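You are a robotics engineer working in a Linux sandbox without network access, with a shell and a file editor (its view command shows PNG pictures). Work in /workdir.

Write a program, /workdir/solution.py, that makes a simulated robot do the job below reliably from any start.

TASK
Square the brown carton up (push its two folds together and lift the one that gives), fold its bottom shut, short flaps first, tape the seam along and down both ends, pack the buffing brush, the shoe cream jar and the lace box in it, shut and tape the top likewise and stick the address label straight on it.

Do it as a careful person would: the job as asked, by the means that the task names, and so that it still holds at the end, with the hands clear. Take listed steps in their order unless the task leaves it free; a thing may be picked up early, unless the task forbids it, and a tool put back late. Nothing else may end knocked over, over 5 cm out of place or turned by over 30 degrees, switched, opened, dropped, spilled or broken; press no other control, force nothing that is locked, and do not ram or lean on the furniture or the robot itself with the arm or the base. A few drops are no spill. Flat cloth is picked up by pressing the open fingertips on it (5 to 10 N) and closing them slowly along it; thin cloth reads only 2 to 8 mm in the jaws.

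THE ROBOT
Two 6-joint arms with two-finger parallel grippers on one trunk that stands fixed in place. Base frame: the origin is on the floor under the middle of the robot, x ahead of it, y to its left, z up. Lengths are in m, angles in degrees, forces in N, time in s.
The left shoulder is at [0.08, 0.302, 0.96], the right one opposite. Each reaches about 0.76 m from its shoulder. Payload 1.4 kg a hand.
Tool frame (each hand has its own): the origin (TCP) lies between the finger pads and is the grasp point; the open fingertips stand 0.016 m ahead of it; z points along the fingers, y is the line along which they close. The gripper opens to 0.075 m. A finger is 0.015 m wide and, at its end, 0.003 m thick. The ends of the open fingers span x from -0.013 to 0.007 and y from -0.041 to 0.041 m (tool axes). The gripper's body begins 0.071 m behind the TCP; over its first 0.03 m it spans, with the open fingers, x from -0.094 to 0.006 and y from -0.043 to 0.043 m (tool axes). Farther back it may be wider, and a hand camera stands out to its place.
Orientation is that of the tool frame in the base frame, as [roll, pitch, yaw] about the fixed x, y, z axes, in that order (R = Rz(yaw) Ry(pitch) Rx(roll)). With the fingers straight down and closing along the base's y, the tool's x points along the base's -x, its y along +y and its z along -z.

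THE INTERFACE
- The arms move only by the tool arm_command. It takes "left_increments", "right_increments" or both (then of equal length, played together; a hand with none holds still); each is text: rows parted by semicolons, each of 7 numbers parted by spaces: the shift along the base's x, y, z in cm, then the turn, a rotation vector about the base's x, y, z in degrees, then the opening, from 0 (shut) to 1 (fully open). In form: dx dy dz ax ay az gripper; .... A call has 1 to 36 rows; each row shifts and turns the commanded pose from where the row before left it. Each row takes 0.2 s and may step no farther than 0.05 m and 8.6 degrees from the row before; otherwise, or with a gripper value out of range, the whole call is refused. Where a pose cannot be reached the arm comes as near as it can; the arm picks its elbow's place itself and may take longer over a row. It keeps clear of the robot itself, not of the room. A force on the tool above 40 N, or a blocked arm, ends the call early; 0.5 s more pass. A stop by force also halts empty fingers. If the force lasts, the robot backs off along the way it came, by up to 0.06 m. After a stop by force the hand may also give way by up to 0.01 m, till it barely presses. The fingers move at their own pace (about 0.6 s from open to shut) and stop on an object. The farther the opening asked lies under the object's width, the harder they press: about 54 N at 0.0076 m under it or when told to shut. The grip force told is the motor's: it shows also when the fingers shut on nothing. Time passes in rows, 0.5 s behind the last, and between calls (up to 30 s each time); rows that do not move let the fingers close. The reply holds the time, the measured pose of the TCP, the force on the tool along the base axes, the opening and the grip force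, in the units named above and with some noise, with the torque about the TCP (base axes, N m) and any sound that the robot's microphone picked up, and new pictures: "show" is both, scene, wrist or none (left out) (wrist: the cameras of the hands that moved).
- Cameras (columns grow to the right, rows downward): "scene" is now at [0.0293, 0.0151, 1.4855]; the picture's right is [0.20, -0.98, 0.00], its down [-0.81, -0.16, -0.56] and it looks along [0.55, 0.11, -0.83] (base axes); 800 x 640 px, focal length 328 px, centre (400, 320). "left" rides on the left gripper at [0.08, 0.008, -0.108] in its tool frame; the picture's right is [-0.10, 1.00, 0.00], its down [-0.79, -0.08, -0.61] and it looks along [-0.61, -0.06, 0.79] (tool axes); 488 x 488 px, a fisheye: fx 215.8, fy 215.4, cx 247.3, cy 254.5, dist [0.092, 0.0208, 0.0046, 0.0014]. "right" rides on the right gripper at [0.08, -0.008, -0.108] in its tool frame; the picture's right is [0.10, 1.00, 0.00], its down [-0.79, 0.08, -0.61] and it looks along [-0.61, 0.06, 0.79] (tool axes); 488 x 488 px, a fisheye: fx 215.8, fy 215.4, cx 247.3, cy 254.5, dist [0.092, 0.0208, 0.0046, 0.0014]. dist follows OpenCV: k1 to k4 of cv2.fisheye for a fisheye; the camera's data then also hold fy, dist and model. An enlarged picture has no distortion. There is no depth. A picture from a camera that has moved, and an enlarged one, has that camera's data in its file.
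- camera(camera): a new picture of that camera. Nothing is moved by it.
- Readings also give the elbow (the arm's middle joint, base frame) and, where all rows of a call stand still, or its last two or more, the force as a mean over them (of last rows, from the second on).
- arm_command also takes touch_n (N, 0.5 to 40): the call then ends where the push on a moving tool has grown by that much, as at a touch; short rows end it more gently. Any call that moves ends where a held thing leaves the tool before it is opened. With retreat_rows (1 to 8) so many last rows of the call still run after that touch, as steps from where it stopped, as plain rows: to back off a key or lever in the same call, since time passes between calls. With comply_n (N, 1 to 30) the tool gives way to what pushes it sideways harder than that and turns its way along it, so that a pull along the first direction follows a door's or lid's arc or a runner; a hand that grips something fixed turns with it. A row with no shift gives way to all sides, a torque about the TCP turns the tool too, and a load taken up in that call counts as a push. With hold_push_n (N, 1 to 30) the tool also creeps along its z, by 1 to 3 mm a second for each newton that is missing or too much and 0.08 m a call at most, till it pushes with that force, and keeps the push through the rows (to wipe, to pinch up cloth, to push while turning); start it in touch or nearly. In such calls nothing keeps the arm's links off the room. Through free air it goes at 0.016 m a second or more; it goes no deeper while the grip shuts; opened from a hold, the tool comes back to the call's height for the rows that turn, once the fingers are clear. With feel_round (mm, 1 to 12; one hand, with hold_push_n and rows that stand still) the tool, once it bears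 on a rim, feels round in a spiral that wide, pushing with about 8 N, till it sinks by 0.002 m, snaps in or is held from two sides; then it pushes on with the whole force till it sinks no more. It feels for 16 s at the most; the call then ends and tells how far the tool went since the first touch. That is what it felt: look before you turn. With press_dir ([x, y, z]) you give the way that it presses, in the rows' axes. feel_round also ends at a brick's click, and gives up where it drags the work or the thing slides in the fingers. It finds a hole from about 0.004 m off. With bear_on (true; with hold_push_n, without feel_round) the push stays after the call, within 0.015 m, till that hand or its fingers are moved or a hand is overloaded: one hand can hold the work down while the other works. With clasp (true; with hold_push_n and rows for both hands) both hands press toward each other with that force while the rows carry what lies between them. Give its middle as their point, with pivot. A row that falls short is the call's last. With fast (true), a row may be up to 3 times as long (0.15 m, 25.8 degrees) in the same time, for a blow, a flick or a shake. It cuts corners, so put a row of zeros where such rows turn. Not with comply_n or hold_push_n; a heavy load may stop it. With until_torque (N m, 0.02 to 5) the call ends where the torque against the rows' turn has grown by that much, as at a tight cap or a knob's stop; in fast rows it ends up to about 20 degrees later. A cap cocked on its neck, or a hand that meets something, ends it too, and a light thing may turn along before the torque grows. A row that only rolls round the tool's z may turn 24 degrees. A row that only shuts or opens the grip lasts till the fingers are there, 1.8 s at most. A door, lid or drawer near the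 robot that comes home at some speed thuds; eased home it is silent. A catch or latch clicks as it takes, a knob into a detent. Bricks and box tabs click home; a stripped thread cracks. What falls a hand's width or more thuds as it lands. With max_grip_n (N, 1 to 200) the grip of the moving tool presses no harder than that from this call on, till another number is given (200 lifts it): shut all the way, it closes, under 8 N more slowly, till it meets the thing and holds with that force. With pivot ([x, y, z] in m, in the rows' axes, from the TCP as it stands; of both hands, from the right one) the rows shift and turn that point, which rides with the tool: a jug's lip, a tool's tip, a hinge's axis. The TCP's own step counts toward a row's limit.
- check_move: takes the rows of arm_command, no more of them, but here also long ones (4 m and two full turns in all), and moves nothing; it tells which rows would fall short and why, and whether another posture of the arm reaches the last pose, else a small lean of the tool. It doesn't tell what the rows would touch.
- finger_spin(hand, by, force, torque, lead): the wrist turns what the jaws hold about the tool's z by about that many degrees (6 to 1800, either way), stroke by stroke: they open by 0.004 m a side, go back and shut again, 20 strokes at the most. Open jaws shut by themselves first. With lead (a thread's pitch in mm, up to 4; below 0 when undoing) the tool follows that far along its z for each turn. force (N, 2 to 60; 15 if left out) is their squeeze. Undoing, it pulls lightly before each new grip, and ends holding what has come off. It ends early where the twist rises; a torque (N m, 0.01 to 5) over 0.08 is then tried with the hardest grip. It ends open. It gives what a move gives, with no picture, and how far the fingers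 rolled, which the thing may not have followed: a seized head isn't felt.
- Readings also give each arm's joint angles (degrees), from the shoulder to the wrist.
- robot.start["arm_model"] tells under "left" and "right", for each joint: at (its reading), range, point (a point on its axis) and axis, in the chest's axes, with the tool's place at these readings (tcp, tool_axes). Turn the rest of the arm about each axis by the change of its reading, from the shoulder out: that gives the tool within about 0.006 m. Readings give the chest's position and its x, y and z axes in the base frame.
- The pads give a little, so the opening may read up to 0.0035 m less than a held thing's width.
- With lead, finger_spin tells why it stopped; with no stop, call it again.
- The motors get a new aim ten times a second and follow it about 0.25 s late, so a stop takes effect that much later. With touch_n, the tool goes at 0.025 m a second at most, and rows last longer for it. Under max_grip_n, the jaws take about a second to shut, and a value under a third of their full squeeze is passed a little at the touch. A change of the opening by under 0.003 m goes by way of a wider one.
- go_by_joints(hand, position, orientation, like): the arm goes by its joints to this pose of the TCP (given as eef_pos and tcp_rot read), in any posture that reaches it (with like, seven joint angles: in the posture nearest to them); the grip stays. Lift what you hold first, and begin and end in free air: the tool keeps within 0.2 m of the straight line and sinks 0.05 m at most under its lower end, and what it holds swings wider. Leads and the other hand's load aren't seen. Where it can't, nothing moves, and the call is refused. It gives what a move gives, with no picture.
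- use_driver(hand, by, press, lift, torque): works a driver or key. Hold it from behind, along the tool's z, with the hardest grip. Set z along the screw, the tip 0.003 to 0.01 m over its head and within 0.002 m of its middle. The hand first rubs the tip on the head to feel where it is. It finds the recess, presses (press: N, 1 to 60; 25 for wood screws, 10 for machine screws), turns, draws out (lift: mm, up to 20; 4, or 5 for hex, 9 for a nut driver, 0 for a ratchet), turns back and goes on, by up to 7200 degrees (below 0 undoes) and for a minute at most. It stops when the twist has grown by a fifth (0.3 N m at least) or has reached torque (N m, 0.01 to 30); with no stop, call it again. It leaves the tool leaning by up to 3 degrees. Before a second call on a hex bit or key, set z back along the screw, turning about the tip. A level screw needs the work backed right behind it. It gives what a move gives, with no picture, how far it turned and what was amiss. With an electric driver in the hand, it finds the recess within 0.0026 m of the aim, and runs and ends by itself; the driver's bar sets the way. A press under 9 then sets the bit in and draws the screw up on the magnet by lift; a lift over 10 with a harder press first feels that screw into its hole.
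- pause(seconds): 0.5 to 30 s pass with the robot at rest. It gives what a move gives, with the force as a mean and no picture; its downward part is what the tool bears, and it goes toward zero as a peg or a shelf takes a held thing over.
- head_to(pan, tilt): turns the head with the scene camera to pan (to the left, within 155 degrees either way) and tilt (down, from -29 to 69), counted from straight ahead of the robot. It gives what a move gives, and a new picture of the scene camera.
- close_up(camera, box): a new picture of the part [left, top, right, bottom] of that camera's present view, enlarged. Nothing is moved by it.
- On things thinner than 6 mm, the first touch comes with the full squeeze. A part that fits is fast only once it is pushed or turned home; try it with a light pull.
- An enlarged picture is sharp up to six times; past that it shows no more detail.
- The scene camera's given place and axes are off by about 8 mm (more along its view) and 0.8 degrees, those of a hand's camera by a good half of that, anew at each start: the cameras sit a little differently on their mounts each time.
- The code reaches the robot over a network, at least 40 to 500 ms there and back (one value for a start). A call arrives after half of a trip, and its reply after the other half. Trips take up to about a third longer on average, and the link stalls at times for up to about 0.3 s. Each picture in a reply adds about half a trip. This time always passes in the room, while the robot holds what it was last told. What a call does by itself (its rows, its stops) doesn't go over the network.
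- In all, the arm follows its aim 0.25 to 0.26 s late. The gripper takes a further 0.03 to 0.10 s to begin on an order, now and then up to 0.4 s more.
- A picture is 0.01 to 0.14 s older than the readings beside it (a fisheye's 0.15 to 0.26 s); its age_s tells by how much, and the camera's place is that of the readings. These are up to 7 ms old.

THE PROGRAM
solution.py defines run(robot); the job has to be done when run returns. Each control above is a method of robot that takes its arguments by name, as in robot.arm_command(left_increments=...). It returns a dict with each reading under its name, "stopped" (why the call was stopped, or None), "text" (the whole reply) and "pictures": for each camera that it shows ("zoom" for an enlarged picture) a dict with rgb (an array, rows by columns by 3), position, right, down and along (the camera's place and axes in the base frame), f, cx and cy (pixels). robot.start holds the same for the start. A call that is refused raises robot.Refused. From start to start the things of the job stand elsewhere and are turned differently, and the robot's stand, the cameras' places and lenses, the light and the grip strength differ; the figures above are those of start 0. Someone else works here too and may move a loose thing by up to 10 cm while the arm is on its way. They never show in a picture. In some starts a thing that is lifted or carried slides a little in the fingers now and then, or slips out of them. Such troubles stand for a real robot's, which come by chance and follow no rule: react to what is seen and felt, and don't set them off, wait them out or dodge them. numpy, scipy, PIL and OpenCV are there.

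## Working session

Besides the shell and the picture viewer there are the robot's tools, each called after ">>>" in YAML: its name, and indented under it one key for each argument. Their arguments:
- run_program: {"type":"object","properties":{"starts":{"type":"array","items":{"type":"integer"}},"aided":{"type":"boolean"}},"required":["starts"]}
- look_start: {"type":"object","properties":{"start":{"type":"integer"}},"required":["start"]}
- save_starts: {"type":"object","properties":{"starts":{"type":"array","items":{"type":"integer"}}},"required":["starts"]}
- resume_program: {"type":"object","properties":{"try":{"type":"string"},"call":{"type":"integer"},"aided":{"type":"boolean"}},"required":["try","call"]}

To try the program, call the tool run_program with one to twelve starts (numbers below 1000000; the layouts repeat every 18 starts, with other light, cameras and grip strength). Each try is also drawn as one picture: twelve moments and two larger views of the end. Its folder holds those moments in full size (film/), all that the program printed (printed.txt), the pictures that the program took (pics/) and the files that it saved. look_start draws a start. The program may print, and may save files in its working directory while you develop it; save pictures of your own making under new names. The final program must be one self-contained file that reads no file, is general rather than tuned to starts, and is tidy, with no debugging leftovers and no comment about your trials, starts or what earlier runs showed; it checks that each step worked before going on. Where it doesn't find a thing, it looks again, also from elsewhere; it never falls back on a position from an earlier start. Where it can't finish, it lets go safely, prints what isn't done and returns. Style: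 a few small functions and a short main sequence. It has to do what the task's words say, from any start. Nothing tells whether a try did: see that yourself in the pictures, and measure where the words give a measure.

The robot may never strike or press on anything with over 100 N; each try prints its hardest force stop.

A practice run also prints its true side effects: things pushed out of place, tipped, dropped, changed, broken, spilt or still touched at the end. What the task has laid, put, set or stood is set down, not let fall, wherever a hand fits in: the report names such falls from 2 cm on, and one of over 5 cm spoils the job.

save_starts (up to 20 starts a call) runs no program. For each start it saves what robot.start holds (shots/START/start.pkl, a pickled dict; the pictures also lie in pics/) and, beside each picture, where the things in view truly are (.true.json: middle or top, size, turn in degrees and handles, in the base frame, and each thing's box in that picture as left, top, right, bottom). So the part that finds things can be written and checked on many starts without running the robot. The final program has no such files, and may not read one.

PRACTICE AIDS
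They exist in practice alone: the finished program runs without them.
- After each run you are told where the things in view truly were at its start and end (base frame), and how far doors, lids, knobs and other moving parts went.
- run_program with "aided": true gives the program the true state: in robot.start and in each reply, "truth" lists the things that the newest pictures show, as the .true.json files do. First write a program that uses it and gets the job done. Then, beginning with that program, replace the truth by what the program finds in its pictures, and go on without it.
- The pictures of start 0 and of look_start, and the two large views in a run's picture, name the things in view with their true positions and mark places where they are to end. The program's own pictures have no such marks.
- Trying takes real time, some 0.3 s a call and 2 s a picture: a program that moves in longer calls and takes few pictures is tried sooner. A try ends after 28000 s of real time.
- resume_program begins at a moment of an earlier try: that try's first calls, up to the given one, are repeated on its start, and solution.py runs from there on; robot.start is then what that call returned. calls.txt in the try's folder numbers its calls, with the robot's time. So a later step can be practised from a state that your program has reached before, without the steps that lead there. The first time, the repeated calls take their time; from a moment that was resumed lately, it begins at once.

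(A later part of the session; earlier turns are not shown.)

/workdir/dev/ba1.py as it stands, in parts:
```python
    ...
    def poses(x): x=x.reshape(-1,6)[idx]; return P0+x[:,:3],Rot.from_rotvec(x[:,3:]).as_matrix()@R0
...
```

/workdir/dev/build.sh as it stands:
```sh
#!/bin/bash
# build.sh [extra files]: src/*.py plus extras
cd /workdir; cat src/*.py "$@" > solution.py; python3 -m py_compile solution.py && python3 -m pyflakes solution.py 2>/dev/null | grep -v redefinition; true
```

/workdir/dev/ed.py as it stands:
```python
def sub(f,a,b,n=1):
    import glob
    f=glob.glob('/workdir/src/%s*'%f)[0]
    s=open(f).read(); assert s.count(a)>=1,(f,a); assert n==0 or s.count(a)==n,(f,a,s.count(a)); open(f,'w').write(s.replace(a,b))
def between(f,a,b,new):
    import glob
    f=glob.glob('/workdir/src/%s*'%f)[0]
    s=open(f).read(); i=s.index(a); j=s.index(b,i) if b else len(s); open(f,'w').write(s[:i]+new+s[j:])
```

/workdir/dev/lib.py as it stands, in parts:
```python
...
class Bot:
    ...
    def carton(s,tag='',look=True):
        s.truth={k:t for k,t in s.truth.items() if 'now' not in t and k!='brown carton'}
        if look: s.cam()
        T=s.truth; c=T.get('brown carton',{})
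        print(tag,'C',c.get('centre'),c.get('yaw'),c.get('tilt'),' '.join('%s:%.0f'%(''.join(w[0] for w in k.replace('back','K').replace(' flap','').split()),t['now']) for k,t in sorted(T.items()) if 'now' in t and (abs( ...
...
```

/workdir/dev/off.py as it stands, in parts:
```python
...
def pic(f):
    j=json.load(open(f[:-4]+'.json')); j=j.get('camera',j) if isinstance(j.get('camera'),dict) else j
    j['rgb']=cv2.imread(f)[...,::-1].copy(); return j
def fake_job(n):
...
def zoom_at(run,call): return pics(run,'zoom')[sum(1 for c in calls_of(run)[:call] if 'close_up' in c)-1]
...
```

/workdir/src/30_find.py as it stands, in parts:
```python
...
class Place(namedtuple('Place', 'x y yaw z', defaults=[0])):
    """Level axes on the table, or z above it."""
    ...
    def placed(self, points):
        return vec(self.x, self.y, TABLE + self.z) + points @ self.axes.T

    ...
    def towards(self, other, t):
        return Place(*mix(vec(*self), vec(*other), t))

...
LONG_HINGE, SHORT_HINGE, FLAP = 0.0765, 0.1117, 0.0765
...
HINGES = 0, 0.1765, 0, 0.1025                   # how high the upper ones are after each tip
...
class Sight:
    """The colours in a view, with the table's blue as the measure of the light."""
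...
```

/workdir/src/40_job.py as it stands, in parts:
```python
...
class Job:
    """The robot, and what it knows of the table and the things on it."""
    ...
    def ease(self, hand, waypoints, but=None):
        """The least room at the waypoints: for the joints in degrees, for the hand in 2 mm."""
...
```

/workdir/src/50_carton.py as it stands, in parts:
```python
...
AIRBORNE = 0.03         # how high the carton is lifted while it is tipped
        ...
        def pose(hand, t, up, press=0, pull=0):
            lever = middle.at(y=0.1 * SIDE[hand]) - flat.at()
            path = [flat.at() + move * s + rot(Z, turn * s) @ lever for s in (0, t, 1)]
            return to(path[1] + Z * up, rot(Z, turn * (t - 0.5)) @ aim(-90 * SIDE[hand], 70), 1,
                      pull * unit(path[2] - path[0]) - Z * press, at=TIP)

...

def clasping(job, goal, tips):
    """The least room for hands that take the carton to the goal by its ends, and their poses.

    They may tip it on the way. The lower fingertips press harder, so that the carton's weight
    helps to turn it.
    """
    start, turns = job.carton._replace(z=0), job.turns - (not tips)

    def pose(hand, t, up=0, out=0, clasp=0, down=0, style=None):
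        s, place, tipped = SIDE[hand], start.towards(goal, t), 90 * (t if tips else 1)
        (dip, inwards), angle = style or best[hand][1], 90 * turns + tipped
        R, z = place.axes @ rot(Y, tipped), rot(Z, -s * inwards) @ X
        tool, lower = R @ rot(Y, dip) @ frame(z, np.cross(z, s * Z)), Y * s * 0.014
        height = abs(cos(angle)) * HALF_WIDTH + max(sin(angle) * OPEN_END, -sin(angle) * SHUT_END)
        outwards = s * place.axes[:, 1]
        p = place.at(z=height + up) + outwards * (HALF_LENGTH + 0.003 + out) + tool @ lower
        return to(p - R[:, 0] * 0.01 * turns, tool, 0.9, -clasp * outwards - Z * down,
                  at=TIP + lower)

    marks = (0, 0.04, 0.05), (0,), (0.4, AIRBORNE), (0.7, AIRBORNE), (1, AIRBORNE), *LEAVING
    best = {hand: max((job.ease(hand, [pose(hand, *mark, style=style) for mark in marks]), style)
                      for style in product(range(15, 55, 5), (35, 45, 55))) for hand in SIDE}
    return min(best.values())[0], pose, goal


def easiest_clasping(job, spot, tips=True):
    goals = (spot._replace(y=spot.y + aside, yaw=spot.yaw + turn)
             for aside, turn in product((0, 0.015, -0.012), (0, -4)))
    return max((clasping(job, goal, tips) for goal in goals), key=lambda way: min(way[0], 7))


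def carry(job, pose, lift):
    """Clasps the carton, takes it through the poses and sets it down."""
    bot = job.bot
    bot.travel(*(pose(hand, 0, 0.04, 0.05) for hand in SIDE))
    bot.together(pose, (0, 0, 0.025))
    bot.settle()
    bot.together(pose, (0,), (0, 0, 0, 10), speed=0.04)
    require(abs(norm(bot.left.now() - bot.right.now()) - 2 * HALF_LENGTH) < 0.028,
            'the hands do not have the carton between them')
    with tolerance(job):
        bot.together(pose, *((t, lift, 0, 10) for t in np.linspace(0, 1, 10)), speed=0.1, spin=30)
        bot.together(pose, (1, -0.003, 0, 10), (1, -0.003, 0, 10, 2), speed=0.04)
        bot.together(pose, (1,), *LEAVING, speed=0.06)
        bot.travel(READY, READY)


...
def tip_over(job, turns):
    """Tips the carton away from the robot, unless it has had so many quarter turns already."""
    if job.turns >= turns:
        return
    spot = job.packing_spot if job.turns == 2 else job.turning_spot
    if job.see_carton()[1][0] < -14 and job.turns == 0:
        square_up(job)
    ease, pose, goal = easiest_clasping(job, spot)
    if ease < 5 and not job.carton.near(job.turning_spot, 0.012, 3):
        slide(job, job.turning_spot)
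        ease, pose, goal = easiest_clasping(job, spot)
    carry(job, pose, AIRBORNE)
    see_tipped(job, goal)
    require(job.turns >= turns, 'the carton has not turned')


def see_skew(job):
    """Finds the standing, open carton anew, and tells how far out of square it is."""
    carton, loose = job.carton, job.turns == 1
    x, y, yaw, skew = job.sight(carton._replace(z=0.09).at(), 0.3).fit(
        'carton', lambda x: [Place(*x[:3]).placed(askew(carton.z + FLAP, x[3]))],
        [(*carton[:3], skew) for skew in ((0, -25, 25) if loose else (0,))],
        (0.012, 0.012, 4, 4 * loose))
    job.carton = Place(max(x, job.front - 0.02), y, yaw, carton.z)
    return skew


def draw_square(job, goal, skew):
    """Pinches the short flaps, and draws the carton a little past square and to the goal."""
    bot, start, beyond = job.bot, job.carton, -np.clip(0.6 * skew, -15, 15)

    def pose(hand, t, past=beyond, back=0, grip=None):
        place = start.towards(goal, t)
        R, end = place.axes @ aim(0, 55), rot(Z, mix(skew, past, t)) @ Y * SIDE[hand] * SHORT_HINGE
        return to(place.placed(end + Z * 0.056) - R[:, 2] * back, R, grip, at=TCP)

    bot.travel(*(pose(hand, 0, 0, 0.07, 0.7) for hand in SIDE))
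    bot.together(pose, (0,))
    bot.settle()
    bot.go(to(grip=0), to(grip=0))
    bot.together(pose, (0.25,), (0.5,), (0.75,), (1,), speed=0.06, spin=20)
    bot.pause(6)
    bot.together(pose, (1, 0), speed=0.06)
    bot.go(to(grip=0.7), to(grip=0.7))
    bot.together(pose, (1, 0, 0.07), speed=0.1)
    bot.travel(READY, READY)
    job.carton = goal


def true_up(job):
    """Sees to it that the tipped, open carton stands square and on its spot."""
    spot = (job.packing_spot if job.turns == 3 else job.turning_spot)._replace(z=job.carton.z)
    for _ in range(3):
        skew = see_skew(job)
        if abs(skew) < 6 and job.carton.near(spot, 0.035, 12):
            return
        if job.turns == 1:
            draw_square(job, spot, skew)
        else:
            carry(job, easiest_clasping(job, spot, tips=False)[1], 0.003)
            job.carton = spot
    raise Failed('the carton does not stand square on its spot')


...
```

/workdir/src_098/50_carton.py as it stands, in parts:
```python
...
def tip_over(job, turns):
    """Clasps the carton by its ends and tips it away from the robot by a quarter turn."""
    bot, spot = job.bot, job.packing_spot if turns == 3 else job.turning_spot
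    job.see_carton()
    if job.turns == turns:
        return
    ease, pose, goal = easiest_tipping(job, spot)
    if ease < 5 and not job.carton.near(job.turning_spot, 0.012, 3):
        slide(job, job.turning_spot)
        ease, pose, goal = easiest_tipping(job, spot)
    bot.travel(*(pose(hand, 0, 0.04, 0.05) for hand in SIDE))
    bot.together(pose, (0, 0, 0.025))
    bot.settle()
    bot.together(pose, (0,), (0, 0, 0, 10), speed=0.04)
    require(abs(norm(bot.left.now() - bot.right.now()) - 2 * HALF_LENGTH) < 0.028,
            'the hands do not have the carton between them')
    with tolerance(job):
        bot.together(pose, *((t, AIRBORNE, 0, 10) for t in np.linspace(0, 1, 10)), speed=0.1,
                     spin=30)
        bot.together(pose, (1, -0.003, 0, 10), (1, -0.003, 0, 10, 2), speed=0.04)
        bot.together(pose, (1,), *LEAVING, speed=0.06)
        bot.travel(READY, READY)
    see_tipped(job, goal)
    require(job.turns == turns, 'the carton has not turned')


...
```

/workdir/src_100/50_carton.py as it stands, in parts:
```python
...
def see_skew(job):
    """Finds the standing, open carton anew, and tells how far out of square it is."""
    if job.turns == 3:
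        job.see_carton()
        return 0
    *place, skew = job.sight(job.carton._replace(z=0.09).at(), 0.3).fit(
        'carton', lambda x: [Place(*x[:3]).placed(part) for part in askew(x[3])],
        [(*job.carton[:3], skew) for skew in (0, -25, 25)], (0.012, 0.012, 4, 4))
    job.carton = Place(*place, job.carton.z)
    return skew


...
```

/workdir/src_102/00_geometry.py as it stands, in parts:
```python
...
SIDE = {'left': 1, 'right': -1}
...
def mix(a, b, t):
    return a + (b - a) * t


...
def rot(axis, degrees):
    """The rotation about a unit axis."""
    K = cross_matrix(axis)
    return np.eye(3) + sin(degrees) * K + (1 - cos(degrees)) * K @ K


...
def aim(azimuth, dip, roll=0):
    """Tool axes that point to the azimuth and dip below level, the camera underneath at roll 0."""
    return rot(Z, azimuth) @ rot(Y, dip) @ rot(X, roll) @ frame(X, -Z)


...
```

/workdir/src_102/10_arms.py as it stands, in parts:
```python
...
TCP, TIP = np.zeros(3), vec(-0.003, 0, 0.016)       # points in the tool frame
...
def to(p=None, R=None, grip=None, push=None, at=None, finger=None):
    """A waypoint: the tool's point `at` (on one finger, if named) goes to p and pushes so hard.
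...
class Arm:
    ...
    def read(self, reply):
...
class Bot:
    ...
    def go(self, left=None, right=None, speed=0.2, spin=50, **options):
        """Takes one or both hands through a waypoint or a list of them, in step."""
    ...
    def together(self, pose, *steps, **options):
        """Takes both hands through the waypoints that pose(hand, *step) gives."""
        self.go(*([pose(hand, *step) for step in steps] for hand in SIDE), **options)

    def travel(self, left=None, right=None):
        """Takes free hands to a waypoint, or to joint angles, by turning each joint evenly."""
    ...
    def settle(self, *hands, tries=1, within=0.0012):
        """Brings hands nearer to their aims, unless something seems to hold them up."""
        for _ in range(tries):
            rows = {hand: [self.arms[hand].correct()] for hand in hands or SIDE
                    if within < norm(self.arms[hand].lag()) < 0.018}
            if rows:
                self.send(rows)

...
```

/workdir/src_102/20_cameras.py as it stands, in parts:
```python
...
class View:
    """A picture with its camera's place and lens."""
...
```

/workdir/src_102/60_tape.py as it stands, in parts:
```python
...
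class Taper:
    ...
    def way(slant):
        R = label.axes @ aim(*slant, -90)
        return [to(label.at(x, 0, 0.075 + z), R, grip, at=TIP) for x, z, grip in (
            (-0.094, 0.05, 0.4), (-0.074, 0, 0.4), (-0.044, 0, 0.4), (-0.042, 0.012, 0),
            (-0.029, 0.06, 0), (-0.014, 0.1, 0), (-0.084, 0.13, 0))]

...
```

```bash
cd /workdir; cat > /tmp/e.py <<'EOF'
exec(open('/workdir/dev/ed.py').read())
sub('50','''def clasping(job, goal, tips):
    """The least room for hands that take the carton to the goal by its ends, and their poses.

    They may tip it on the way. The lower fingertips press harder, so that the carton's weight
    helps to turn it.
    """
    start, turns = job.carton._replace(z=0), job.turns - (not tips)
''','''def clasping(job, goal):
    """The least room for hands that tip the carton by its ends onto the goal, and their poses.

    The lower fingertips press harder, so that the carton's weight helps to turn it.
    """
    start, turns = job.carton._replace(z=0), job.turns
''')
sub('50','start.towards(goal, t), 90 * (t if tips else 1)','start.towards(goal, t), 90 * t')
sub('50','def easiest_clasping(job, spot, tips=True):','def easiest_clasping(job, spot):')
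sub('50','clasping(job, goal, tips) for','clasping(job, goal) for')
sub('50','def carry(job, pose, lift):','def carry(job, pose):')
sub('50','''        bot.together(pose, *((t, lift, 0, 10) for t in np.linspace(0, 1, 10)), speed=0.1, spin=30)
''','''        bot.together(pose, *((t, AIRBORNE, 0, 10) for t in np.linspace(0, 1, 10)), speed=0.1,
                     spin=30)
''')
sub('50','carry(job, pose, AIRBORNE)','carry(job, pose)')
sub('50','''    x, y, yaw, skew = job.sight''','''    *place, skew = job.sight''')
sub('50','Place(max(x, job.front - 0.02), y, yaw, carton.z)','Place(*place, carton.z)')
between('50','    def pose(hand, t, past=beyond, back=0, grip=None):','    bot.together(pose, (0,))\n    bot.settle()\n    bot.go(to(grip=0), to(grip=0))','''    def pose(hand, t, past=beyond, back=0, grip=None, dip=None):
        place = start.towards(goal, t)
        R = place.axes @ aim(0, dip or dips[hand])
        end = rot(Z, mix(skew, past, t)) @ Y * SIDE[hand] * SHORT_HINGE
        return to(place.placed(end + Z * 0.056) - R[:, 2] * back, R, grip, at=TCP)

    marks = (0, 0, 0.07), (0,), (1,), (1, 0, 0.07)
    dips = {hand: max((55, 65, 75, 85, 45), key=lambda dip: min(
        job.ease(hand, [pose(hand, *mark, dip=dip) for mark in marks]), 10)) for hand in SIDE}
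    bot.travel(*(pose(hand, 0, 0, 0.07, 0.7) for hand in SIDE))
''')
sub('50','''        if job.turns == 1:
            draw_square(job, spot, skew)
        else:
            carry(job, easiest_clasping(job, spot, tips=False)[1], 0.003)
            job.carton = spot
''','''        draw_square(job, spot, skew)
''')
EOF
python3 /tmp/e.py; awk 'length>100' src/*; sed -n '/^def clasping/,/^def slide/p' src/50_carton.py; cat > /tmp/t.py <<'EOF'
exec(open('/workdir/dev/off.py').read())
class Stop(Exception): pass
for n in (5,7,16):
  job=fake_job(n); job.turns=3; job.places={}
  out=[]
  for x,yaw in ((0.21,0),(0.25,0),(0.29,-10),(0.32,5),(0.35,20),(0.35,-25),(0.45,0),(0.5,0)):
    job.carton=Place(x,-0.05,yaw,HINGES[3]); es=[]
    oe=Job.ease
    job.ease=lambda h,w: (es.append(round(oe(job,h,w))),es[-1])[1]
    def tr(*a): raise Stop
    job.bot.travel=tr
    try: draw_square(job,job.packing_spot._replace(z=HINGES[3]),0)
    except Stop: pass
    print(n,x,yaw,es)
for run,call in (('102_start160',373),('102_start160',382)):
    job=fake_job(16); job.turns=3; job.carton=job.packing_spot._replace(z=HINGES[3]); v=View(pic(zoom_at(run,call))); S=Sight(v); job.sight=lambda *a:S
    see_skew(job); print(job.carton,job.packing_spot)
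EOF
python3 /tmp/t.py
```

```text
def clasping(job, goal):
    """The least room for hands that tip the carton by its ends onto the goal, and their poses.

    The lower fingertips press harder, so that the carton's weight helps to turn it.
    """
    start, turns = job.carton._replace(z=0), job.turns

    def pose(hand, t, up=0, out=0, clasp=0, down=0, style=None):
        s, place, tipped = SIDE[hand], start.towards(goal, t), 90 * t
        (dip, inwards), angle = style or best[hand][1], 90 * turns + tipped
        R, z = place.axes @ rot(Y, tipped), rot(Z, -s * inwards) @ X
        tool, lower = R @ rot(Y, dip) @ frame(z, np.cross(z, s * Z)), Y * s * 0.014
        height = abs(cos(angle)) * HALF_WIDTH + max(sin(angle) * OPEN_END, -sin(angle) * SHUT_END)
        outwards = s * place.axes[:, 1]
        p = place.at(z=height + up) + outwards * (HALF_LENGTH + 0.003 + out) + tool @ lower
        return to(p - R[:, 0] * 0.01 * turns, tool, 0.9, -clasp * outwards - Z * down,
                  at=TIP + lower)

    marks = (0, 0.04, 0.05), (0,), (0.4, AIRBORNE), (0.7, AIRBORNE), (1, AIRBORNE), *LEAVING
    best = {hand: max((job.ease(hand, [pose(hand, *mark, style=style) for mark in marks]), style)
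                      for style in product(range(15, 55, 5), (35, 45, 55))) for hand in SIDE}
    return min(best.values())[0], pose, goal


def easiest_clasping(job, spot):
    goals = (spot._replace(y=spot.y + aside, yaw=spot.yaw + turn)
             for aside, turn in product((0, 0.015, -0.012), (0, -4)))
    return max((clasping(job, goal) for goal in goals), key=lambda way: min(way[0], 7))


def carry(job, pose):
    """Clasps the carton, takes it through the poses and sets it down."""
    bot = job.bot
    bot.travel(*(pose(hand, 0, 0.04, 0.05) for hand in SIDE))
    bot.together(pose, (0, 0, 0.025))
    bot.settle()
    bot.together(pose, (0,), (0, 0, 0, 10), speed=0.04)
    require(abs(norm(bot.left.now() - bot.right.now()) - 2 * HALF_LENGTH) < 0.028,
            'the hands do not have the carton between them')
    with tolerance(job):
        bot.together(pose, *((t, AIRBORNE, 0, 10) for t in np.linspace(0, 1, 10)), speed=0.1,
                     spin=30)
        bot.together(pose, (1, -0.003, 0, 10), (1, -0.003, 0, 10, 2), speed=0.04)
        bot.together(pose, (1,), *LEAVING, speed=0.06)
        bot.travel(READY, READY)


def see_tipped(job, goal):
    """Finds out which way up the carton is: on top it is bare card, or taped, or open and dark."""
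    sight, top = job.sight(goal.at(z=0.09), 0.2), [goal.placed(block(0.18, 0.16, 0.17, 0.17))]
    lit, taped = sight.share('lit', top) / max(sight.share('carton', top), 0.01), job.turns > 0
    job.turns = 2 * taped if lit > 0.82 else 3 if taped and lit < 0.25 else 1
    job.folds = [90 * (taped and job.turns == 1)] * 4
    job.carton = goal._replace(z=HINGES[job.turns])


def tip_over(job, turns):
    """Tips the carton away from the robot, unless it has had so many quarter turns already."""
    if job.turns >= turns:
        return
    spot = job.packing_spot if job.turns == 2 else job.turning_spot
    if job.see_carton()[1][0] < -14 and job.turns == 0:
        square_up(job)
    ease, pose, goal = easiest_clasping(job, spot)
    if ease < 5 and not job.carton.near(job.turning_spot, 0.012, 3):
        slide(job, job.turning_spot)
        ease, pose, goal = easiest_clasping(job, spot)
    carry(job, pose)
    see_tipped(job, goal)
    require(job.turns >= turns, 'the carton has not turned')


def see_skew(job):
    """Finds the standing, open carton anew, and tells how far out of square it is."""
    carton, loose = job.carton, job.turns == 1
    *place, skew = job.sight(carton._replace(z=0.09).at(), 0.3).fit(
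        'carton', lambda x: [Place(*x[:3]).placed(askew(carton.z + FLAP, x[3]))],
        [(*carton[:3], skew) for skew in ((0, -25, 25) if loose else (0,))],
        (0.012, 0.012, 4, 4 * loose))
    job.carton = Place(*place, carton.z)
    return skew


def draw_square(job, goal, skew):
    """Pinches the short flaps, and draws the carton a little past square and to the goal."""
    bot, start, beyond = job.bot, job.carton, -np.clip(0.6 * skew, -15, 15)

    def pose(hand, t, past=beyond, back=0, grip=None, dip=None):
        place = start.towards(goal, t)
        R = place.axes @ aim(0, dip or dips[hand])
        end = rot(Z, mix(skew, past, t)) @ Y * SIDE[hand] * SHORT_HINGE
        return to(place.placed(end + Z * 0.056) - R[:, 2] * back, R, grip, at=TCP)

    marks = (0, 0, 0.07), (0,), (1,), (1, 0, 0.07)
    dips = {hand: max((55, 65, 75, 85, 45), key=lambda dip: min(
        job.ease(hand, [pose(hand, *mark, dip=dip) for mark in marks]), 10)) for hand in SIDE}
    bot.travel(*(pose(hand, 0, 0, 0.07, 0.7) for hand in SIDE))
    bot.together(pose, (0,))
    bot.settle()
    bot.go(to(grip=0), to(grip=0))
    bot.together(pose, (0.25,), (0.5,), (0.75,), (1,), speed=0.06, spin=20)
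    bot.pause(6)
    bot.together(pose, (1, 0), speed=0.06)
    bot.go(to(grip=0.7), to(grip=0.7))
    bot.together(pose, (1, 0, 0.07), speed=0.1)
    bot.travel(READY, READY)
    job.carton = goal


def true_up(job):
    """Sees to it that the tipped, open carton stands square and on its spot."""
    spot = (job.packing_spot if job.turns == 3 else job.turning_spot)._replace(z=job.carton.z)
    for _ in range(3):
        skew = see_skew(job)
        if abs(skew) < 6 and job.carton.near(spot, 0.035, 12):
            return
        draw_square(job, spot, skew)
    raise Failed('the carton does not stand square on its spot')


def slide(job, goal):
5 0.21 0 [27, 25, 22, 7, 27, 22, 22, 21, 14, 21]
5 0.25 0 [30, 29, 22, 7, 27, 24, 26, 25, 14, 22]
5 0.29 -10 [30, 30, 22, 7, 27, 30, 29, 24, 14, 27]
5 0.32 5 [30, 30, 22, 7, 27, 30, 30, 27, 14, 23]
5 0.35 20 [25, 23, 19, 7, 26, 30, 30, 27, 14, 30]
5 0.35 -25 [30, 30, 22, 6, 30, 28, 26, 22, 14, 27]
5 0.45 0 [30, 30, 16, -99, 30, 30, 30, 24, 7, 30]
5 0.5 0 [30, 28, 3, -99, 30, 30, 30, 18, -99, 30]
7 0.21 0 [27, 25, 22, 11, 27, 22, 22, 21, 17, 21]
7 0.25 0 [30, 29, 24, 11, 27, 24, 26, 25, 17, 22]
7 0.29 -10 [30, 30, 24, 11, 27, 30, 29, 24, 17, 27]
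7 0.32 5 [30, 30, 23, 11, 27, 30, 30, 28, 17, 23]
7 0.35 20 [25, 23, 19, 11, 26, 30, 30, 28, 15, 27]
7 0.35 -25 [30, 30, 24, 6, 27, 28, 26, 22, 17, 27]
7 0.45 0 [30, 30, 16, -99, 27, 30, 30, 24, 7, 27]
7 0.5 0 [30, 28, 3, -99, 27, 30, 30, 18, -99, 27]
16 0.21 0 [27, 25, 22, 11, 27, 22, 22, 21, 17, 21]
16 0.25 0 [30, 29, 24, 11, 27, 24, 26, 25, 17, 22]
16 0.29 -10 [30, 30, 24, 11, 27, 30, 29, 24, 17, 27]
16 0.32 5 [30, 30, 23, 11, 27, 30, 30, 28, 17, 23]
16 0.35 20 [25, 23, 19, 11, 26, 30, 30, 28, 15, 27]
16 0.35 -25 [30, 30, 24, 6, 27, 28, 26, 22, 17, 27]
16 0.45 0 [30, 30, 16, -99, 27, 30, 30, 24, 7, 27]
16 0.5 0 [30, 28, 3, -99, 27, 30, 30, 18, -99, 27]
Place(x=np.float64(0.31649999999999995), y=np.float64(-0.0405), yaw=np.float64(-4.75), z=0.1025) Place(x=np.float64(0.36), y=-0.045, yaw=-3, z=0)
Place(x=np.float64(0.37125), y=np.float64(-0.048), yaw=np.float64(-3.5), z=0.1025) Place(x=np.float64(0.36), y=-0.045, yaw=-3, z=0)
```

```bash
cd /workdir; cat > /tmp/e.py <<'EOF'
exec(open('/workdir/dev/ed.py').read())
between('50','    def pose(hand, t, past=beyond, back=0, grip=None, dip=None):','    bot.travel(*(pose(hand, 0, 0, 0.07, 0.7) for hand in SIDE))','''    def pose(hand, t, past=beyond, back=0, grip=None):
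        place = start.towards(goal, t)
        R, end = place.axes @ aim(0, 55), rot(Z, mix(skew, past, t)) @ Y * SIDE[hand] * SHORT_HINGE
        return to(place.placed(end + Z * 0.056) - R[:, 2] * back, R, grip, at=TCP)

''')
EOF
python3 /tmp/e.py; awk 'length>100' src/*; sed -n '/^def draw_square/,/^def true_up/p' src/50_carton.py; timeout 200 bash dev/dryall.sh 2>&1 | grep -i "fail\|error\|Trace"; cat /tmp/d1.txt /tmp/d2.txt | grep -c '^[0-9]'; sed -n 1,200p src/60_tape.py; sed -n 240,293p src/60_tape.py
```

```text
def draw_square(job, goal, skew):
    """Pinches the short flaps, and draws the carton a little past square and to the goal."""
    bot, start, beyond = job.bot, job.carton, -np.clip(0.6 * skew, -15, 15)

    def pose(hand, t, past=beyond, back=0, grip=None):
        place = start.towards(goal, t)
        R, end = place.axes @ aim(0, 55), rot(Z, mix(skew, past, t)) @ Y * SIDE[hand] * SHORT_HINGE
        return to(place.placed(end + Z * 0.056) - R[:, 2] * back, R, grip, at=TCP)

    bot.travel(*(pose(hand, 0, 0, 0.07, 0.7) for hand in SIDE))
    bot.together(pose, (0,))
    bot.settle()
    bot.go(to(grip=0), to(grip=0))
    bot.together(pose, (0.25,), (0.5,), (0.75,), (1,), speed=0.06, spin=20)
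    bot.pause(6)
    bot.together(pose, (1, 0), speed=0.06)
    bot.go(to(grip=0.7), to(grip=0.7))
    bot.together(pose, (1, 0, 0.07), speed=0.1)
    bot.travel(READY, READY)
    job.carton = goal


def true_up(job):
18


# ---------------------------------------------------------------- taping

ROLLER, ROLLER_RADIUS = vec(0.1415, -0.0505, 0.032), 0.012
WALL, TOP = HALF_LENGTH + ROLLER_RADIUS, 0.004 + ROLLER_RADIUS      # where the roller's axis runs
ROLL = disc(0.054, 0.008, 0.056, 0.037, 0.0095)
ROLL_FACE = ROLL[1::2]
TAPE_ON_GUN = [ROLL[ROLL[:, 0] > 0.02], ROLL_FACE, disc(0.0125, 0.008, 0.056, *ROLLER[:2]),
               np.array([(x, y, z) for x, y in ((0.072, 0.0495), (0.1335, -0.0595), ROLLER[:2])
                         for z in (0.008, 0.056)])]
GUN_LIFTED = to(vec(0.42, -0.4, 0.91), rot(Z, -140) @ TAPING.R, at=TCP)


class Taper:
    """Steers the roller of the held gun along the seam, from the carton's right end to its left.

    The roller's place is told by how far along the seam and how far up it is, and the gun's slope.
    """

    def __init__(self, job):
        self.job, self.bot, self.arm = job, job.bot, job.bot.right
        self.hold = TAPING.R            # the tool's axes in the gun's
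        self.steer, self.ray, self.place, self.rips = FREE, None, (-0.2, 0.03, 88), 0

    def pose(self, along, up, slope, push=FREE):
        lid, nose = self.job.carton, -vec(0, cos(slope), sin(slope))
        return to(lid.at(0, along, up), lid.axes @ frame(-X, nose) @ self.hold, push=push)

    def fly(self, *way, speed=0.04):
        """Takes the roller through the air."""
        self.steer, self.place = FREE, way[-1]
        self.bot.go(right=[self.pose(*place) for place in way], speed=speed)
        self.bot.settle('right')

    def correct(self, shift):
        """Takes the roller to be so far from where it was thought to be."""
        self.arm.use(self.arm.at + self.arm.true_R.T @ shift)

    def see_gun(self):
        """Corrects the roller's place by a picture. Tells whether the gun lies fit for use."""
        roller, axes = self.arm.now(), self.arm.true_R @ self.hold.T
        sight = self.job.sight(roller - 0.06 * axes[:, 0], 0.13)
        self.ray = unit(roller - sight.view.position)
        across = frame(self.ray, Z)[:, :2]
        orange = (sight.masks['tape'] + sight.masks['carton']) / 2 - 0.45
        evidence = orange - 0.5 * sight.masks['table']

        def placed(parts, x):
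            return [self.arm.true_p + across @ x[:2] + (part - TAPING.p) @ (axes @ rot(Y, x[2])).T
                    for part in parts]

        def score(x):
            return (sight.covered(evidence, placed(TAPE_ON_GUN, x))[0]
                    - 2 * sight.covered(orange, placed([ROLL_FACE], x))[0]
                    - np.sum((x / (0.0007, 0.0007, 0.7)) ** 2))

        x = max((climb(score, (0, 0, tilt), (0.005, 0.005, 2)) for tilt in range(-8, 33, 8)),
                key=score)
        if (abs(x) > (0.02, 0.02, 8)).any() or sight.share('carton', placed(TAPE_ON_GUN, x)) < 0.5:
            print('Trouble: the tape gun does not lie right in the fingers.')
            return False
        self.correct(placed([ROLLER], x)[0] - roller)
        self.hold = rot(Y, -x[2]) @ self.hold
        return True

    def roll(self, place, normal, press=0, tries=1):
        """Goes to a place on the seam and presses against the face with that outward normal.

        Tells whether the carton slides away from that.
        """
        axes, self.place = self.job.carton.axes, place
        outwards, sideways, onwards = axes @ normal, axes[:, 0], axes @ np.cross(normal, X)
        for _ in range(tries):
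            self.bot.go(right=self.pose(*place, self.steer - outwards * press), speed=0.04)
            self.rips += self.bot.heard('rip')
            lag = self.arm.lag() - outwards * (outwards @ self.arm.lag())
            if normal is Y:     # here a push along the face would ease the roller off it
                self.arm.correct(joints=3)
            else:
                wanted = self.steer + 0.5 * self.arm.stiffness() @ lag
                self.steer = (onwards * np.clip(wanted @ onwards, -0.5, 1.5)
                              + sideways * np.clip(wanted @ sideways, -1.5, 1.5))
            if norm(lag) < 0.005:
                break
        check_hold(self.job, 'right')
        require(norm(self.arm.lag()) < 0.03, 'the roller has left its way')
        slides = normal is not Z and press > 3 and outwards @ self.arm.lag() > 0.004
        if slides:
            self.correct(self.arm.lag() * (1, 1, 0))
        return slides

    def touch(self, place, normal, way=None):
        """Sets the roller lightly on a face, and corrects its place, along the way, by that."""
        outwards = self.job.carton.axes @ normal
        way = outwards if way is None else way / (way @ outwards)
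        self.roll(place, normal)
        self.roll(place, normal, 1.8)
        self.correct(way * np.clip(outwards @ self.arm.lag(), -0.01, 0.01))
        self.roll(place, normal, 1.8)
        self.roll(place, normal, 3.2, tries=2)

    def run(self, end, normal, press):
        """Rolls on to a place in short steps."""
        start, end = vec(*self.place), vec(*end)
        for t in np.linspace(0, 1, int(norm((end - start)[:2]) / 0.011) + 2):
            if self.roll(mix(start, end, t), normal, press, tries=2) and press > 5:
                press -= 0.4

    def stick(self, end, normal, press):
        """Rolls over a stretch, harder each time, till tape is heard to come. Gives that press."""
        start, rips = self.place, self.rips
        for press in press + np.arange(4) * 0.8:
            self.run(end, normal, press)
            if self.rips > rips:
                return press
            self.roll(start, normal, 1)
        raise Failed('the tape does not stick')


def lay_tape(job, taper):
    """Rolls the tape up the right end, along the seam and down the left end."""
    bot, lid = job.bot, job.carton
    holding_R, spot = lid.axes @ aim(-133, 26), lid.at(0.055, 0.02, 0.012)
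    taper.fly((-0.145, -0.058, 88))
    taper.touch((-WALL, -0.058, 88), -Y, taper.ray)
    taper.run((-WALL, -0.009, 88), -Y, taper.stick((-WALL, -0.029, 88), -Y, 5))
    taper.fly((-WALL - 0.002, 0.004, 88), (-0.122, 0.022, 88), (-0.099, 0.023, 88))
    taper.touch((-0.099, TOP, 88), Z)
    taper.run((-0.04, TOP, 88), Z, 6)
    bot.go(to(push=FREE), speed=0.05)
    bot.go([to(bot.left.p + lid.axes @ vec(0, 0.03, 0.02)),
            to(spot + Z * 0.02 - holding_R[:, 2] * 0.06, holding_R, 0, at=TIP)], spin=60)
    taper.run((-0.01, TOP, 82), Z, 6)
    taper.run((0.075, TOP, 40), Z, 6)
    bot.go([to(spot + Z * 0.012), to(spot), to(push=-Z * 10)], speed=0.06)
    taper.touch((0.075, TOP, 36), Z)
    taper.run((0.102, TOP, 36), Z, 5.5)
    taper.fly((0.106, TOP, 36), (0.12, 0.02, 36), (0.133, 0.004, 36), (0.132, -0.008, 36))
    bot.go(to(push=lid.axes[:, 1] * 2 - Z * 10))
    taper.touch((WALL, -0.008, 36), Y)
    taper.stick((WALL, -0.06, 36), Y, taper.stick((WALL, -0.035, 36), Y, 4.2))
    taper.fly((WALL, -0.055, 36))


def cut_tape(job, taper):
    """Takes the left hand away and draws the gun off the carton, which cuts the tape."""
    bot, left = job.bot, job.bot.left
    along, up, slope = taper.place
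    taper.fly(taper.place)
    bot.go([to(push=FREE, at=TIP), to(left.now() + Z * 0.03 - left.R[:, 2] * 0.08),
            to(vec(0.42, 0.25, 0.97), aim(-40, 60))], spin=60)
    if along > 0.11:
        taper.fly((WALL + 0.002, up, 60), (0.14, -0.04, 60), (0.16, -0.02, 60), (0.17, 0, 60),
                  (0.17, 0.06, 62))
    else:
        taper.fly((along - 0.005, 0.08, max(slope, 60)))
    bot.go(right=taper.pose(min(along, 0), 0.08, 80))


@contextmanager
def gun_in_hand(job):
    """Holds the gun's roller before the carton's right end, and lays the gun down afterwards."""
    bot, taper = job.bot, Taper(job)
    pick(job, GUN, [TAPING])
    bot.right.load = 4, bot.right.load[1]
    upright = to(job.carton.at(-0.05, -0.23, 0.19), taper.pose(*taper.place)['R'])
    bot.go(right=[GUN_LIFTED, upright], spin=40)
    bot.right.use(TAPING.R.T @ (ROLLER - TAPING.p))
    try:
        taper.fly(taper.place, speed=0.2)
        job.see_carton()
        taper.fly((-0.175, -0.03, 88), speed=0.1)
        yield taper
    finally:
        bot.go(right=taper.pose(-0.2, 0.08, 88))
        bot.travel(right=GUN_LIFTED)
        put(job, 'right', job.gun_stand)


def tape(job):
    """Tapes the seam that the left hand holds shut, and down both ends."""
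    bot = job.bot
    job.see_carton()
    for _ in range(3):
        with gun_in_hand(job) as taper:
            if taper.see_gun():
                try:
                    lay_tape(job, taper)
                finally:
                    cut_tape(job, taper)
                break
    require(taper.rips, 'the tape gun does not stay put in the fingers')
    bot.travel(READY, READY)
    sight = job.see_carton()[0]
    seam = [job.carton.placed(block(0.02, 0.05, 0.004, 0.004, 0, y)) for y in (-0.08, 0, 0.08)]
    require(all(sight.share('tape', [part]) > 0.4 for part in seam), 'the seam is not taped')


def seal(job):

def press_label(job, along, stay=False):
    way = [over_label(job, along, 0.025), over_label(job, along, 0)]
    job.bot.go(right=[*way, over_label(job, along, 0, 6)], speed=0.06)
    if not stay:
        job.bot.go(right=way[::-1], speed=0.06)


def lay_label(job):
    """Lays the label lengthwise on the near half of the top and tacks it there."""
    bot, lid = job.bot, job.carton
    turn, dip = take_label(job)

    def laying(along, up, grip=0):
        return to(lid.at(LABEL_ASIDE, along, up), lid.axes @ aim(turn - 90, dip, -90), grip, at=TIP)

    bot.go([to(vec(0.4, 0.12, 0.98), laying(0, 0)['R']), laying(0.044, 0.12)],
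           over_label(job, -0.12, 0.08))
    bot.settle(tries=2)
    bot.go(laying(0.044, 0.016), speed=0.05)
    bot.settle('left')
    press_label(job, -0.04)
    press_label(job, -0.012, stay=True)
    bot.go([laying(0.044, 0.016, 0.15), laying(0.074, 0.017, 0.15), laying(0.094, 0.08, 0.15)],
           speed=0.04)
    bot.go(to(vec(0.4, 0.2, 0.98)), [over_label(job, -0.012, 0), over_label(job, -0.012, 0.025)])


def label_turn(job):
    """By how much the label on the carton is turned against it, or None if there is none."""
    sight = job.see_carton()[0]

    def shape(x):
        return [job.carton.placed(block(0.076, 0.114, 0.004, 0.004) @ rot(Z, x[2]).T + (*x[:2], 0))]

    if sight.share('white', [job.carton.placed(block(0.14, 0.2, 0.004, 0.004))]) < 0.1:
        return None
    return sight.fit('white', shape, [(LABEL_ASIDE, 0, 0)], (0.006, 0.006, 4))[2]


def label(job):
    """Sticks the label on the carton and presses it down all along."""
    if label_turn(job) is None:
        lay_label(job)
    else:
        job.bot.go(right=over_label(job, -0.12, 0.08))
        press_label(job, -0.04)
    for along in (0.01, 0.04):
        press_label(job, along)
    job.bot.go(right=over_label(job, -0.12, 0.08))
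    job.bot.travel(READY, READY)
    turn = label_turn(job)
    require(turn is not None, 'the label is not on the carton')
    require(abs(turn) < 10, 'the label is not straight')
```

```bash
cd /workdir; dev/build.sh; cp -r src src_103; wc -l solution.py; python3 -c "import ast;ast.parse(open('solution.py').read())"; grep -n "hook\|pickle\|open(" solution.py | head
```

```text
2068 solution.py
1644:    def hooking(fold, press=0, off=0, along=0.045):
1664:    bot.go([hooking(15, 0, 0.012, 0.15), hooking(15, 0, 0.012)], spin=70)
1667:    bot.go([hooking(fold, need(fold)) for fold in folds], speed=0.05)
```

>>> run_program:
  starts: [168,169,170,171,172,173,174,175,176,177,178,179]

```text
start 168: the program ran to its end; ended at 1611 s after 793 calls; force stops 0; side effects: none; picture: runs/103_start168/film.png
truly, at the start (base frame, m): brown carton middle [0.446, 0.013, 0.742], turned -13.0 degrees; buffing brush middle [0.428, 0.23, 0.757], turned 34.0 degrees; brown carton inside top [0.436, -0.03, 0.818], turned -13.0 degrees; shoe cream jar middle [0.502, -0.237, 0.76], turned -142.0 degrees; lace box middle [0.539, 0.359, 0.752], turned -15.0 degrees; address label middle [0.657, 0.223, 0.815], turned -76.0 degrees; brown carton left bottom flap middle [0.393, -0.062, 0.748], turned to 0.0 degrees (shut 90.0, open 0.0); brown carton front bottom flap middle [0.426, -0.073, 0.742], turned to 0.0 degrees (shut 90.0, open 0.0); brown carton left wall middle [0.411, 0.021, 0.748], turned to 2.0 degrees (shut 90.0, open 0.0); brown carton left top flap middle [0.43, 0.104, 0.748], turned to 0.0 degrees (shut 90.0, open 0.0); brown carton front top flap middle [0.465, 0.1, 0.742], turned to 0.0 degrees (shut 90.0, open 0.0); brown carton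 back bottom flap middle [0.572, -0.107, 0.751], turned to 0.0 degrees (shut 90.0, open 0.0); brown carton back wall middle [0.592, -0.02, 0.751], turned to 178.0 degrees (shut 90.0, open 0.0); brown carton back top flap middle [0.612, 0.067, 0.751], turned to 0.0 degrees (shut 90.0, open 0.0); red tape gun middle [0.548, -0.384, 0.769], turned 12.0 degrees
truly, at the end (base frame, m): brown carton middle [0.474, -0.051, 0.792], turned -92.0 degrees; lace box middle [0.384, -0.112, 0.759], turned -92.0 degrees; address label middle [0.361, -0.042, 0.845], turned 179.0 degrees; brown carton right wall middle [0.394, -0.161, 0.792], turned to 89.7 degrees (shut 90.0, open 0.0); brown carton right top flap middle [0.395, -0.123, 0.839], turned to 90.2 degrees (shut 90.0, open 0.0); brown carton back top flap middle [0.358, -0.048, 0.843], turned to 90.3 degrees (shut 90.0, open 0.0); brown carton left wall middle [0.4, 0.063, 0.792], turned to 89.7 degrees (shut 90.0, open 0.0); brown carton back wall middle [0.32, -0.047, 0.792], turned to 90.3 degrees (shut 90.0, open 0.0); brown carton front top flap middle [0.436, -0.05, 0.843], turned to 90.3 degrees (shut 90.0, open 0.0); brown carton left top flap middle [0.399, 0.025, 0.838], turned to 91.9 degrees (shut 90.0, open 0.0); red tape gun middle [0.55, -0.39, 0.769], turned 11.0 degrees; brown carton front bottom flap middle [0.436, -0.05, 0.742], turned to 90.0 degrees (shut 90.0, open 0.0); label feeder middle [0.683, 0.229, 0.777], turned -76.0 degrees
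truly, parts that move: brown carton left bottom flap turns from 90 (shut) to 0 (open) degrees: 0 at the start, 0 to 142.1 on the way, 89.7 at the end; brown carton front bottom flap turns from 90 (shut) to 0 (open) degrees: 0 at the start, -1.4 to 90.5 on the way, 90 at the end; brown carton left wall turns from 90 (shut) to 0 (open) degrees: 2 at the start, 2 to 135 on the way, 89.7 at the end; brown carton left top flap turns from 90 (shut) to 0 (open) degrees: 0 at the start, -0.1 to 151.4 on the way, 91.9 at the end; brown carton front top flap turns from 90 (shut) to 0 (open) degrees: 0 at the start, -1.3 to 90.6 on the way, 90.3 at the end; brown carton back bottom flap turns from 90 (shut) to 0 (open) degrees: 0 at the start, -1.5 to 90.4 on the way, 90 at the end; brown carton back wall turns from 90 (shut) to 0 (open) degrees: 178 at the start, 45 to 178 on the way, 90.3 at the end; brown carton back top flap turns from 90 (shut) to 0 (open) degrees: 0 at the start, -2.4 to 90.8 on the way, 90.3 at the end
Trouble: the flat carton cannot be brought to its spot.
The carton is packed, taped and labelled.

start 169: the program ran to its end; ended at 1373 s after 704 calls; force stops 0; side effects: none; picture: runs/103_start169/film.png
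truly, at the start (base frame, m): brown carton middle [0.41, 0.105, 0.742], turned -88.0 degrees; buffing brush middle [0.284, 0.287, 0.757], turned -11.0 degrees; brown carton inside top [0.365, 0.104, 0.818], turned -88.0 degrees; shoe cream jar middle [0.468, -0.39, 0.76], turned 88.0 degrees; lace box middle [0.284, 0.387, 0.752], turned -175.0 degrees; address label middle [0.428, 0.343, 0.815], turned -91.0 degrees; label feeder middle [0.454, 0.342, 0.777], turned -91.0 degrees; brown carton back bottom flap middle [0.326, -0.048, 0.751], turned to 0.0 degrees (shut 90.0, open 0.0); brown carton front bottom flap middle [0.321, 0.102, 0.742], turned to 0.0 degrees (shut 90.0, open 0.0); brown carton back wall middle [0.415, -0.045, 0.751], turned to 178.0 degrees (shut 90.0, open 0.0); brown carton left bottom flap middle [0.323, 0.137, 0.748], turned to 0.0 degrees (shut 90.0, open 0.0); brown carton left wall middle [0.408, 0.14, 0.748], turned to 2.0 degrees (shut 90.0, open 0.0); brown carton back top flap middle [0.503, -0.042, 0.751], turned to 0.0 degrees (shut 90.0, open 0.0); brown carton left top flap middle [0.493, 0.143, 0.748], turned to 0.0 degrees (shut 90.0, open 0.0); brown carton front top flap middle [0.498, 0.108, 0.742], turned to 0.0 degrees (shut 90.0, open 0.0); red tape gun middle [0.441, -0.264, 0.769], turned 1.0 degrees
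truly, at the end (base frame, m): brown carton middle [0.434, -0.039, 0.792], turned -95.0 degrees; lace box middle [0.343, -0.094, 0.759], turned 84.0 degrees; address label middle [0.321, -0.026, 0.846], turned 175.0 degrees; label feeder middle [0.454, 0.342, 0.777], turned -91.0 degrees; brown carton right wall middle [0.348, -0.144, 0.792], turned to 89.5 degrees (shut 90.0, open 0.0); brown carton right top flap middle [0.351, -0.106, 0.839], turned to 90.3 degrees (shut 90.0, open 0.0); red tape gun middle [0.442, -0.266, 0.769], turned 0.0 degrees; brown carton left top flap middle [0.364, 0.041, 0.838], turned to 92.3 degrees (shut 90.0, open 0.0); brown carton back top flap middle [0.319, -0.03, 0.843], turned to 90.3 degrees (shut 90.0, open 0.0); brown carton front top flap middle [0.396, -0.035, 0.843], turned to 90.3 degrees (shut 90.0, open 0.0); brown carton back wall middle [0.281, -0.026, 0.792], turned to 90.5 degrees (shut 90.0, open 0.0)
truly, parts that move: brown carton back bottom flap turns from 90 (shut) to 0 (open) degrees: 0 at the start, -1.5 to 90.3 on the way, 90 at the end; brown carton front bottom flap turns from 90 (shut) to 0 (open) degrees: 0 at the start, -1.1 to 90.4 on the way, 90 at the end; brown carton back wall turns from 90 (shut) to 0 (open) degrees: 178 at the start, 45 to 178 on the way, 90.5 at the end; brown carton left bottom flap turns from 90 (shut) to 0 (open) degrees: 0 at the start, 0 to 146 on the way, 89.7 at the end; brown carton left wall turns from 90 (shut) to 0 (open) degrees: 2 at the start, 2 to 135 on the way, 89.5 at the end; brown carton back top flap turns from 90 (shut) to 0 (open) degrees: 0 at the start, -0.9 to 90.7 on the way, 90.3 at the end; brown carton left top flap turns from 90 (shut) to 0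 (open) degrees: 0 at the start, 0 to 152.1 on the way, 92.3 at the end; brown carton front top flap turns from 90 (shut) to 0 (open) degrees: 0 at the start, -0.7 to 90.7 on the way, 90.3 at the end
The carton is packed, taped and labelled.

start 170: the program ran to its end; ended at 1389 s after 710 calls; force stops 0; side effects: none; picture: runs/103_start170/film.png
truly, at the start (base frame, m): buffing brush middle [0.358, 0.298, 0.757], turned 106.0 degrees; brown carton inside top [0.442, 0.11, 0.818], turned -90.0 degrees; shoe cream jar middle [0.493, -0.442, 0.76], turned 90.0 degrees; lace box middle [0.368, 0.456, 0.752], turned -25.0 degrees; address label middle [0.582, 0.335, 0.815], turned -90.0 degrees; brown carton left bottom flap middle [0.402, 0.145, 0.748], turned to 0.0 degrees (shut 90.0, open 0.0); brown carton back bottom flap middle [0.398, -0.04, 0.751], turned to 0.0 degrees (shut 90.0, open 0.0); brown carton front bottom flap middle [0.398, 0.11, 0.742], turned to 0.0 degrees (shut 90.0, open 0.0); brown carton left wall middle [0.487, 0.145, 0.748], turned to 2.0 degrees (shut 90.0, open 0.0); brown carton back wall middle [0.487, -0.04, 0.751], turned to 178.0 degrees (shut 90.0, open 0.0); brown carton left top flap middle [0.572, 0.145, 0.748], turned to 0.0 degrees (shut 90.0, open 0.0); label feeder middle [0.608, 0.335, 0.777], turned -90.0 degrees; brown carton front top flap middle [0.576, 0.11, 0.742], turned to 0.0 degrees (shut 90.0, open 0.0); brown carton back top flap middle [0.576, -0.04, 0.751], turned to 0.0 degrees (shut 90.0, open 0.0); red tape gun middle [0.511, -0.251, 0.769], turned 10.0 degrees
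truly, at the end (base frame, m): brown carton middle [0.476, -0.017, 0.792], turned -90.0 degrees; lace box middle [0.39, -0.076, 0.759], turned -90.0 degrees; address label middle [0.363, -0.015, 0.845], turned -180.0 degrees; brown carton right wall middle [0.398, -0.129, 0.792], turned to 89.5 degrees (shut 90.0, open 0.0); brown carton right top flap middle [0.399, -0.09, 0.839], turned to 90.0 degrees (shut 90.0, open 0.0); brown carton left wall middle [0.399, 0.095, 0.792], turned to 89.5 degrees (shut 90.0, open 0.0); red tape gun middle [0.513, -0.254, 0.769], turned 8.0 degrees; brown carton left top flap middle [0.399, 0.057, 0.838], turned to 91.1 degrees (shut 90.0, open 0.0); brown carton back top flap middle [0.36, -0.017, 0.843], turned to 90.3 degrees (shut 90.0, open 0.0); brown carton back wall middle [0.322, -0.017, 0.792], turned to 90.5 degrees (shut 90.0, open 0.0); brown carton front top flap middle [0.438, -0.016, 0.843], turned to 90.3 degrees (shut 90.0, open 0.0); label feeder middle [0.608, 0.335, 0.777], turned -90.0 degrees; brown carton back bottom flap middle [0.36, -0.017, 0.742], turned to 90.0 degrees (shut 90.0, open 0.0)
truly, parts that move: brown carton left bottom flap turns from 90 (shut) to 0 (open) degrees: 0 at the start, 0 to 144.9 on the way, 89.7 at the end; brown carton back bottom flap turns from 90 (shut) to 0 (open) degrees: 0 at the start, -1.5 to 90.3 on the way, 90 at the end; brown carton front bottom flap turns from 90 (shut) to 0 (open) degrees: 0 at the start, -0.7 to 90.4 on the way, 90 at the end; brown carton left wall turns from 90 (shut) to 0 (open) degrees: 2 at the start, 2 to 135 on the way, 89.5 at the end; brown carton back wall turns from 90 (shut) to 0 (open) degrees: 178 at the start, 45 to 178 on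 the way, 90.5 at the end; brown carton left top flap turns from 90 (shut) to 0 (open) degrees: 0 at the start, -0.2 to 150.2 on the way, 91.1 at the end; brown carton front top flap turns from 90 (shut) to 0 (open) degrees: 0 at the start, -0.9 to 90.6 on the way, 90.3 at the end; brown carton back top flap turns from 90 (shut) to 0 (open) degrees: 0 at the start, -1.5 to 90.7 on the way, 90.3 at the end
The carton is packed, taped and labelled.

start 171: the program ran to its end; ended at 1147 s after 684 calls; force stops 0; side effects: none; picture: runs/103_start171/film.png
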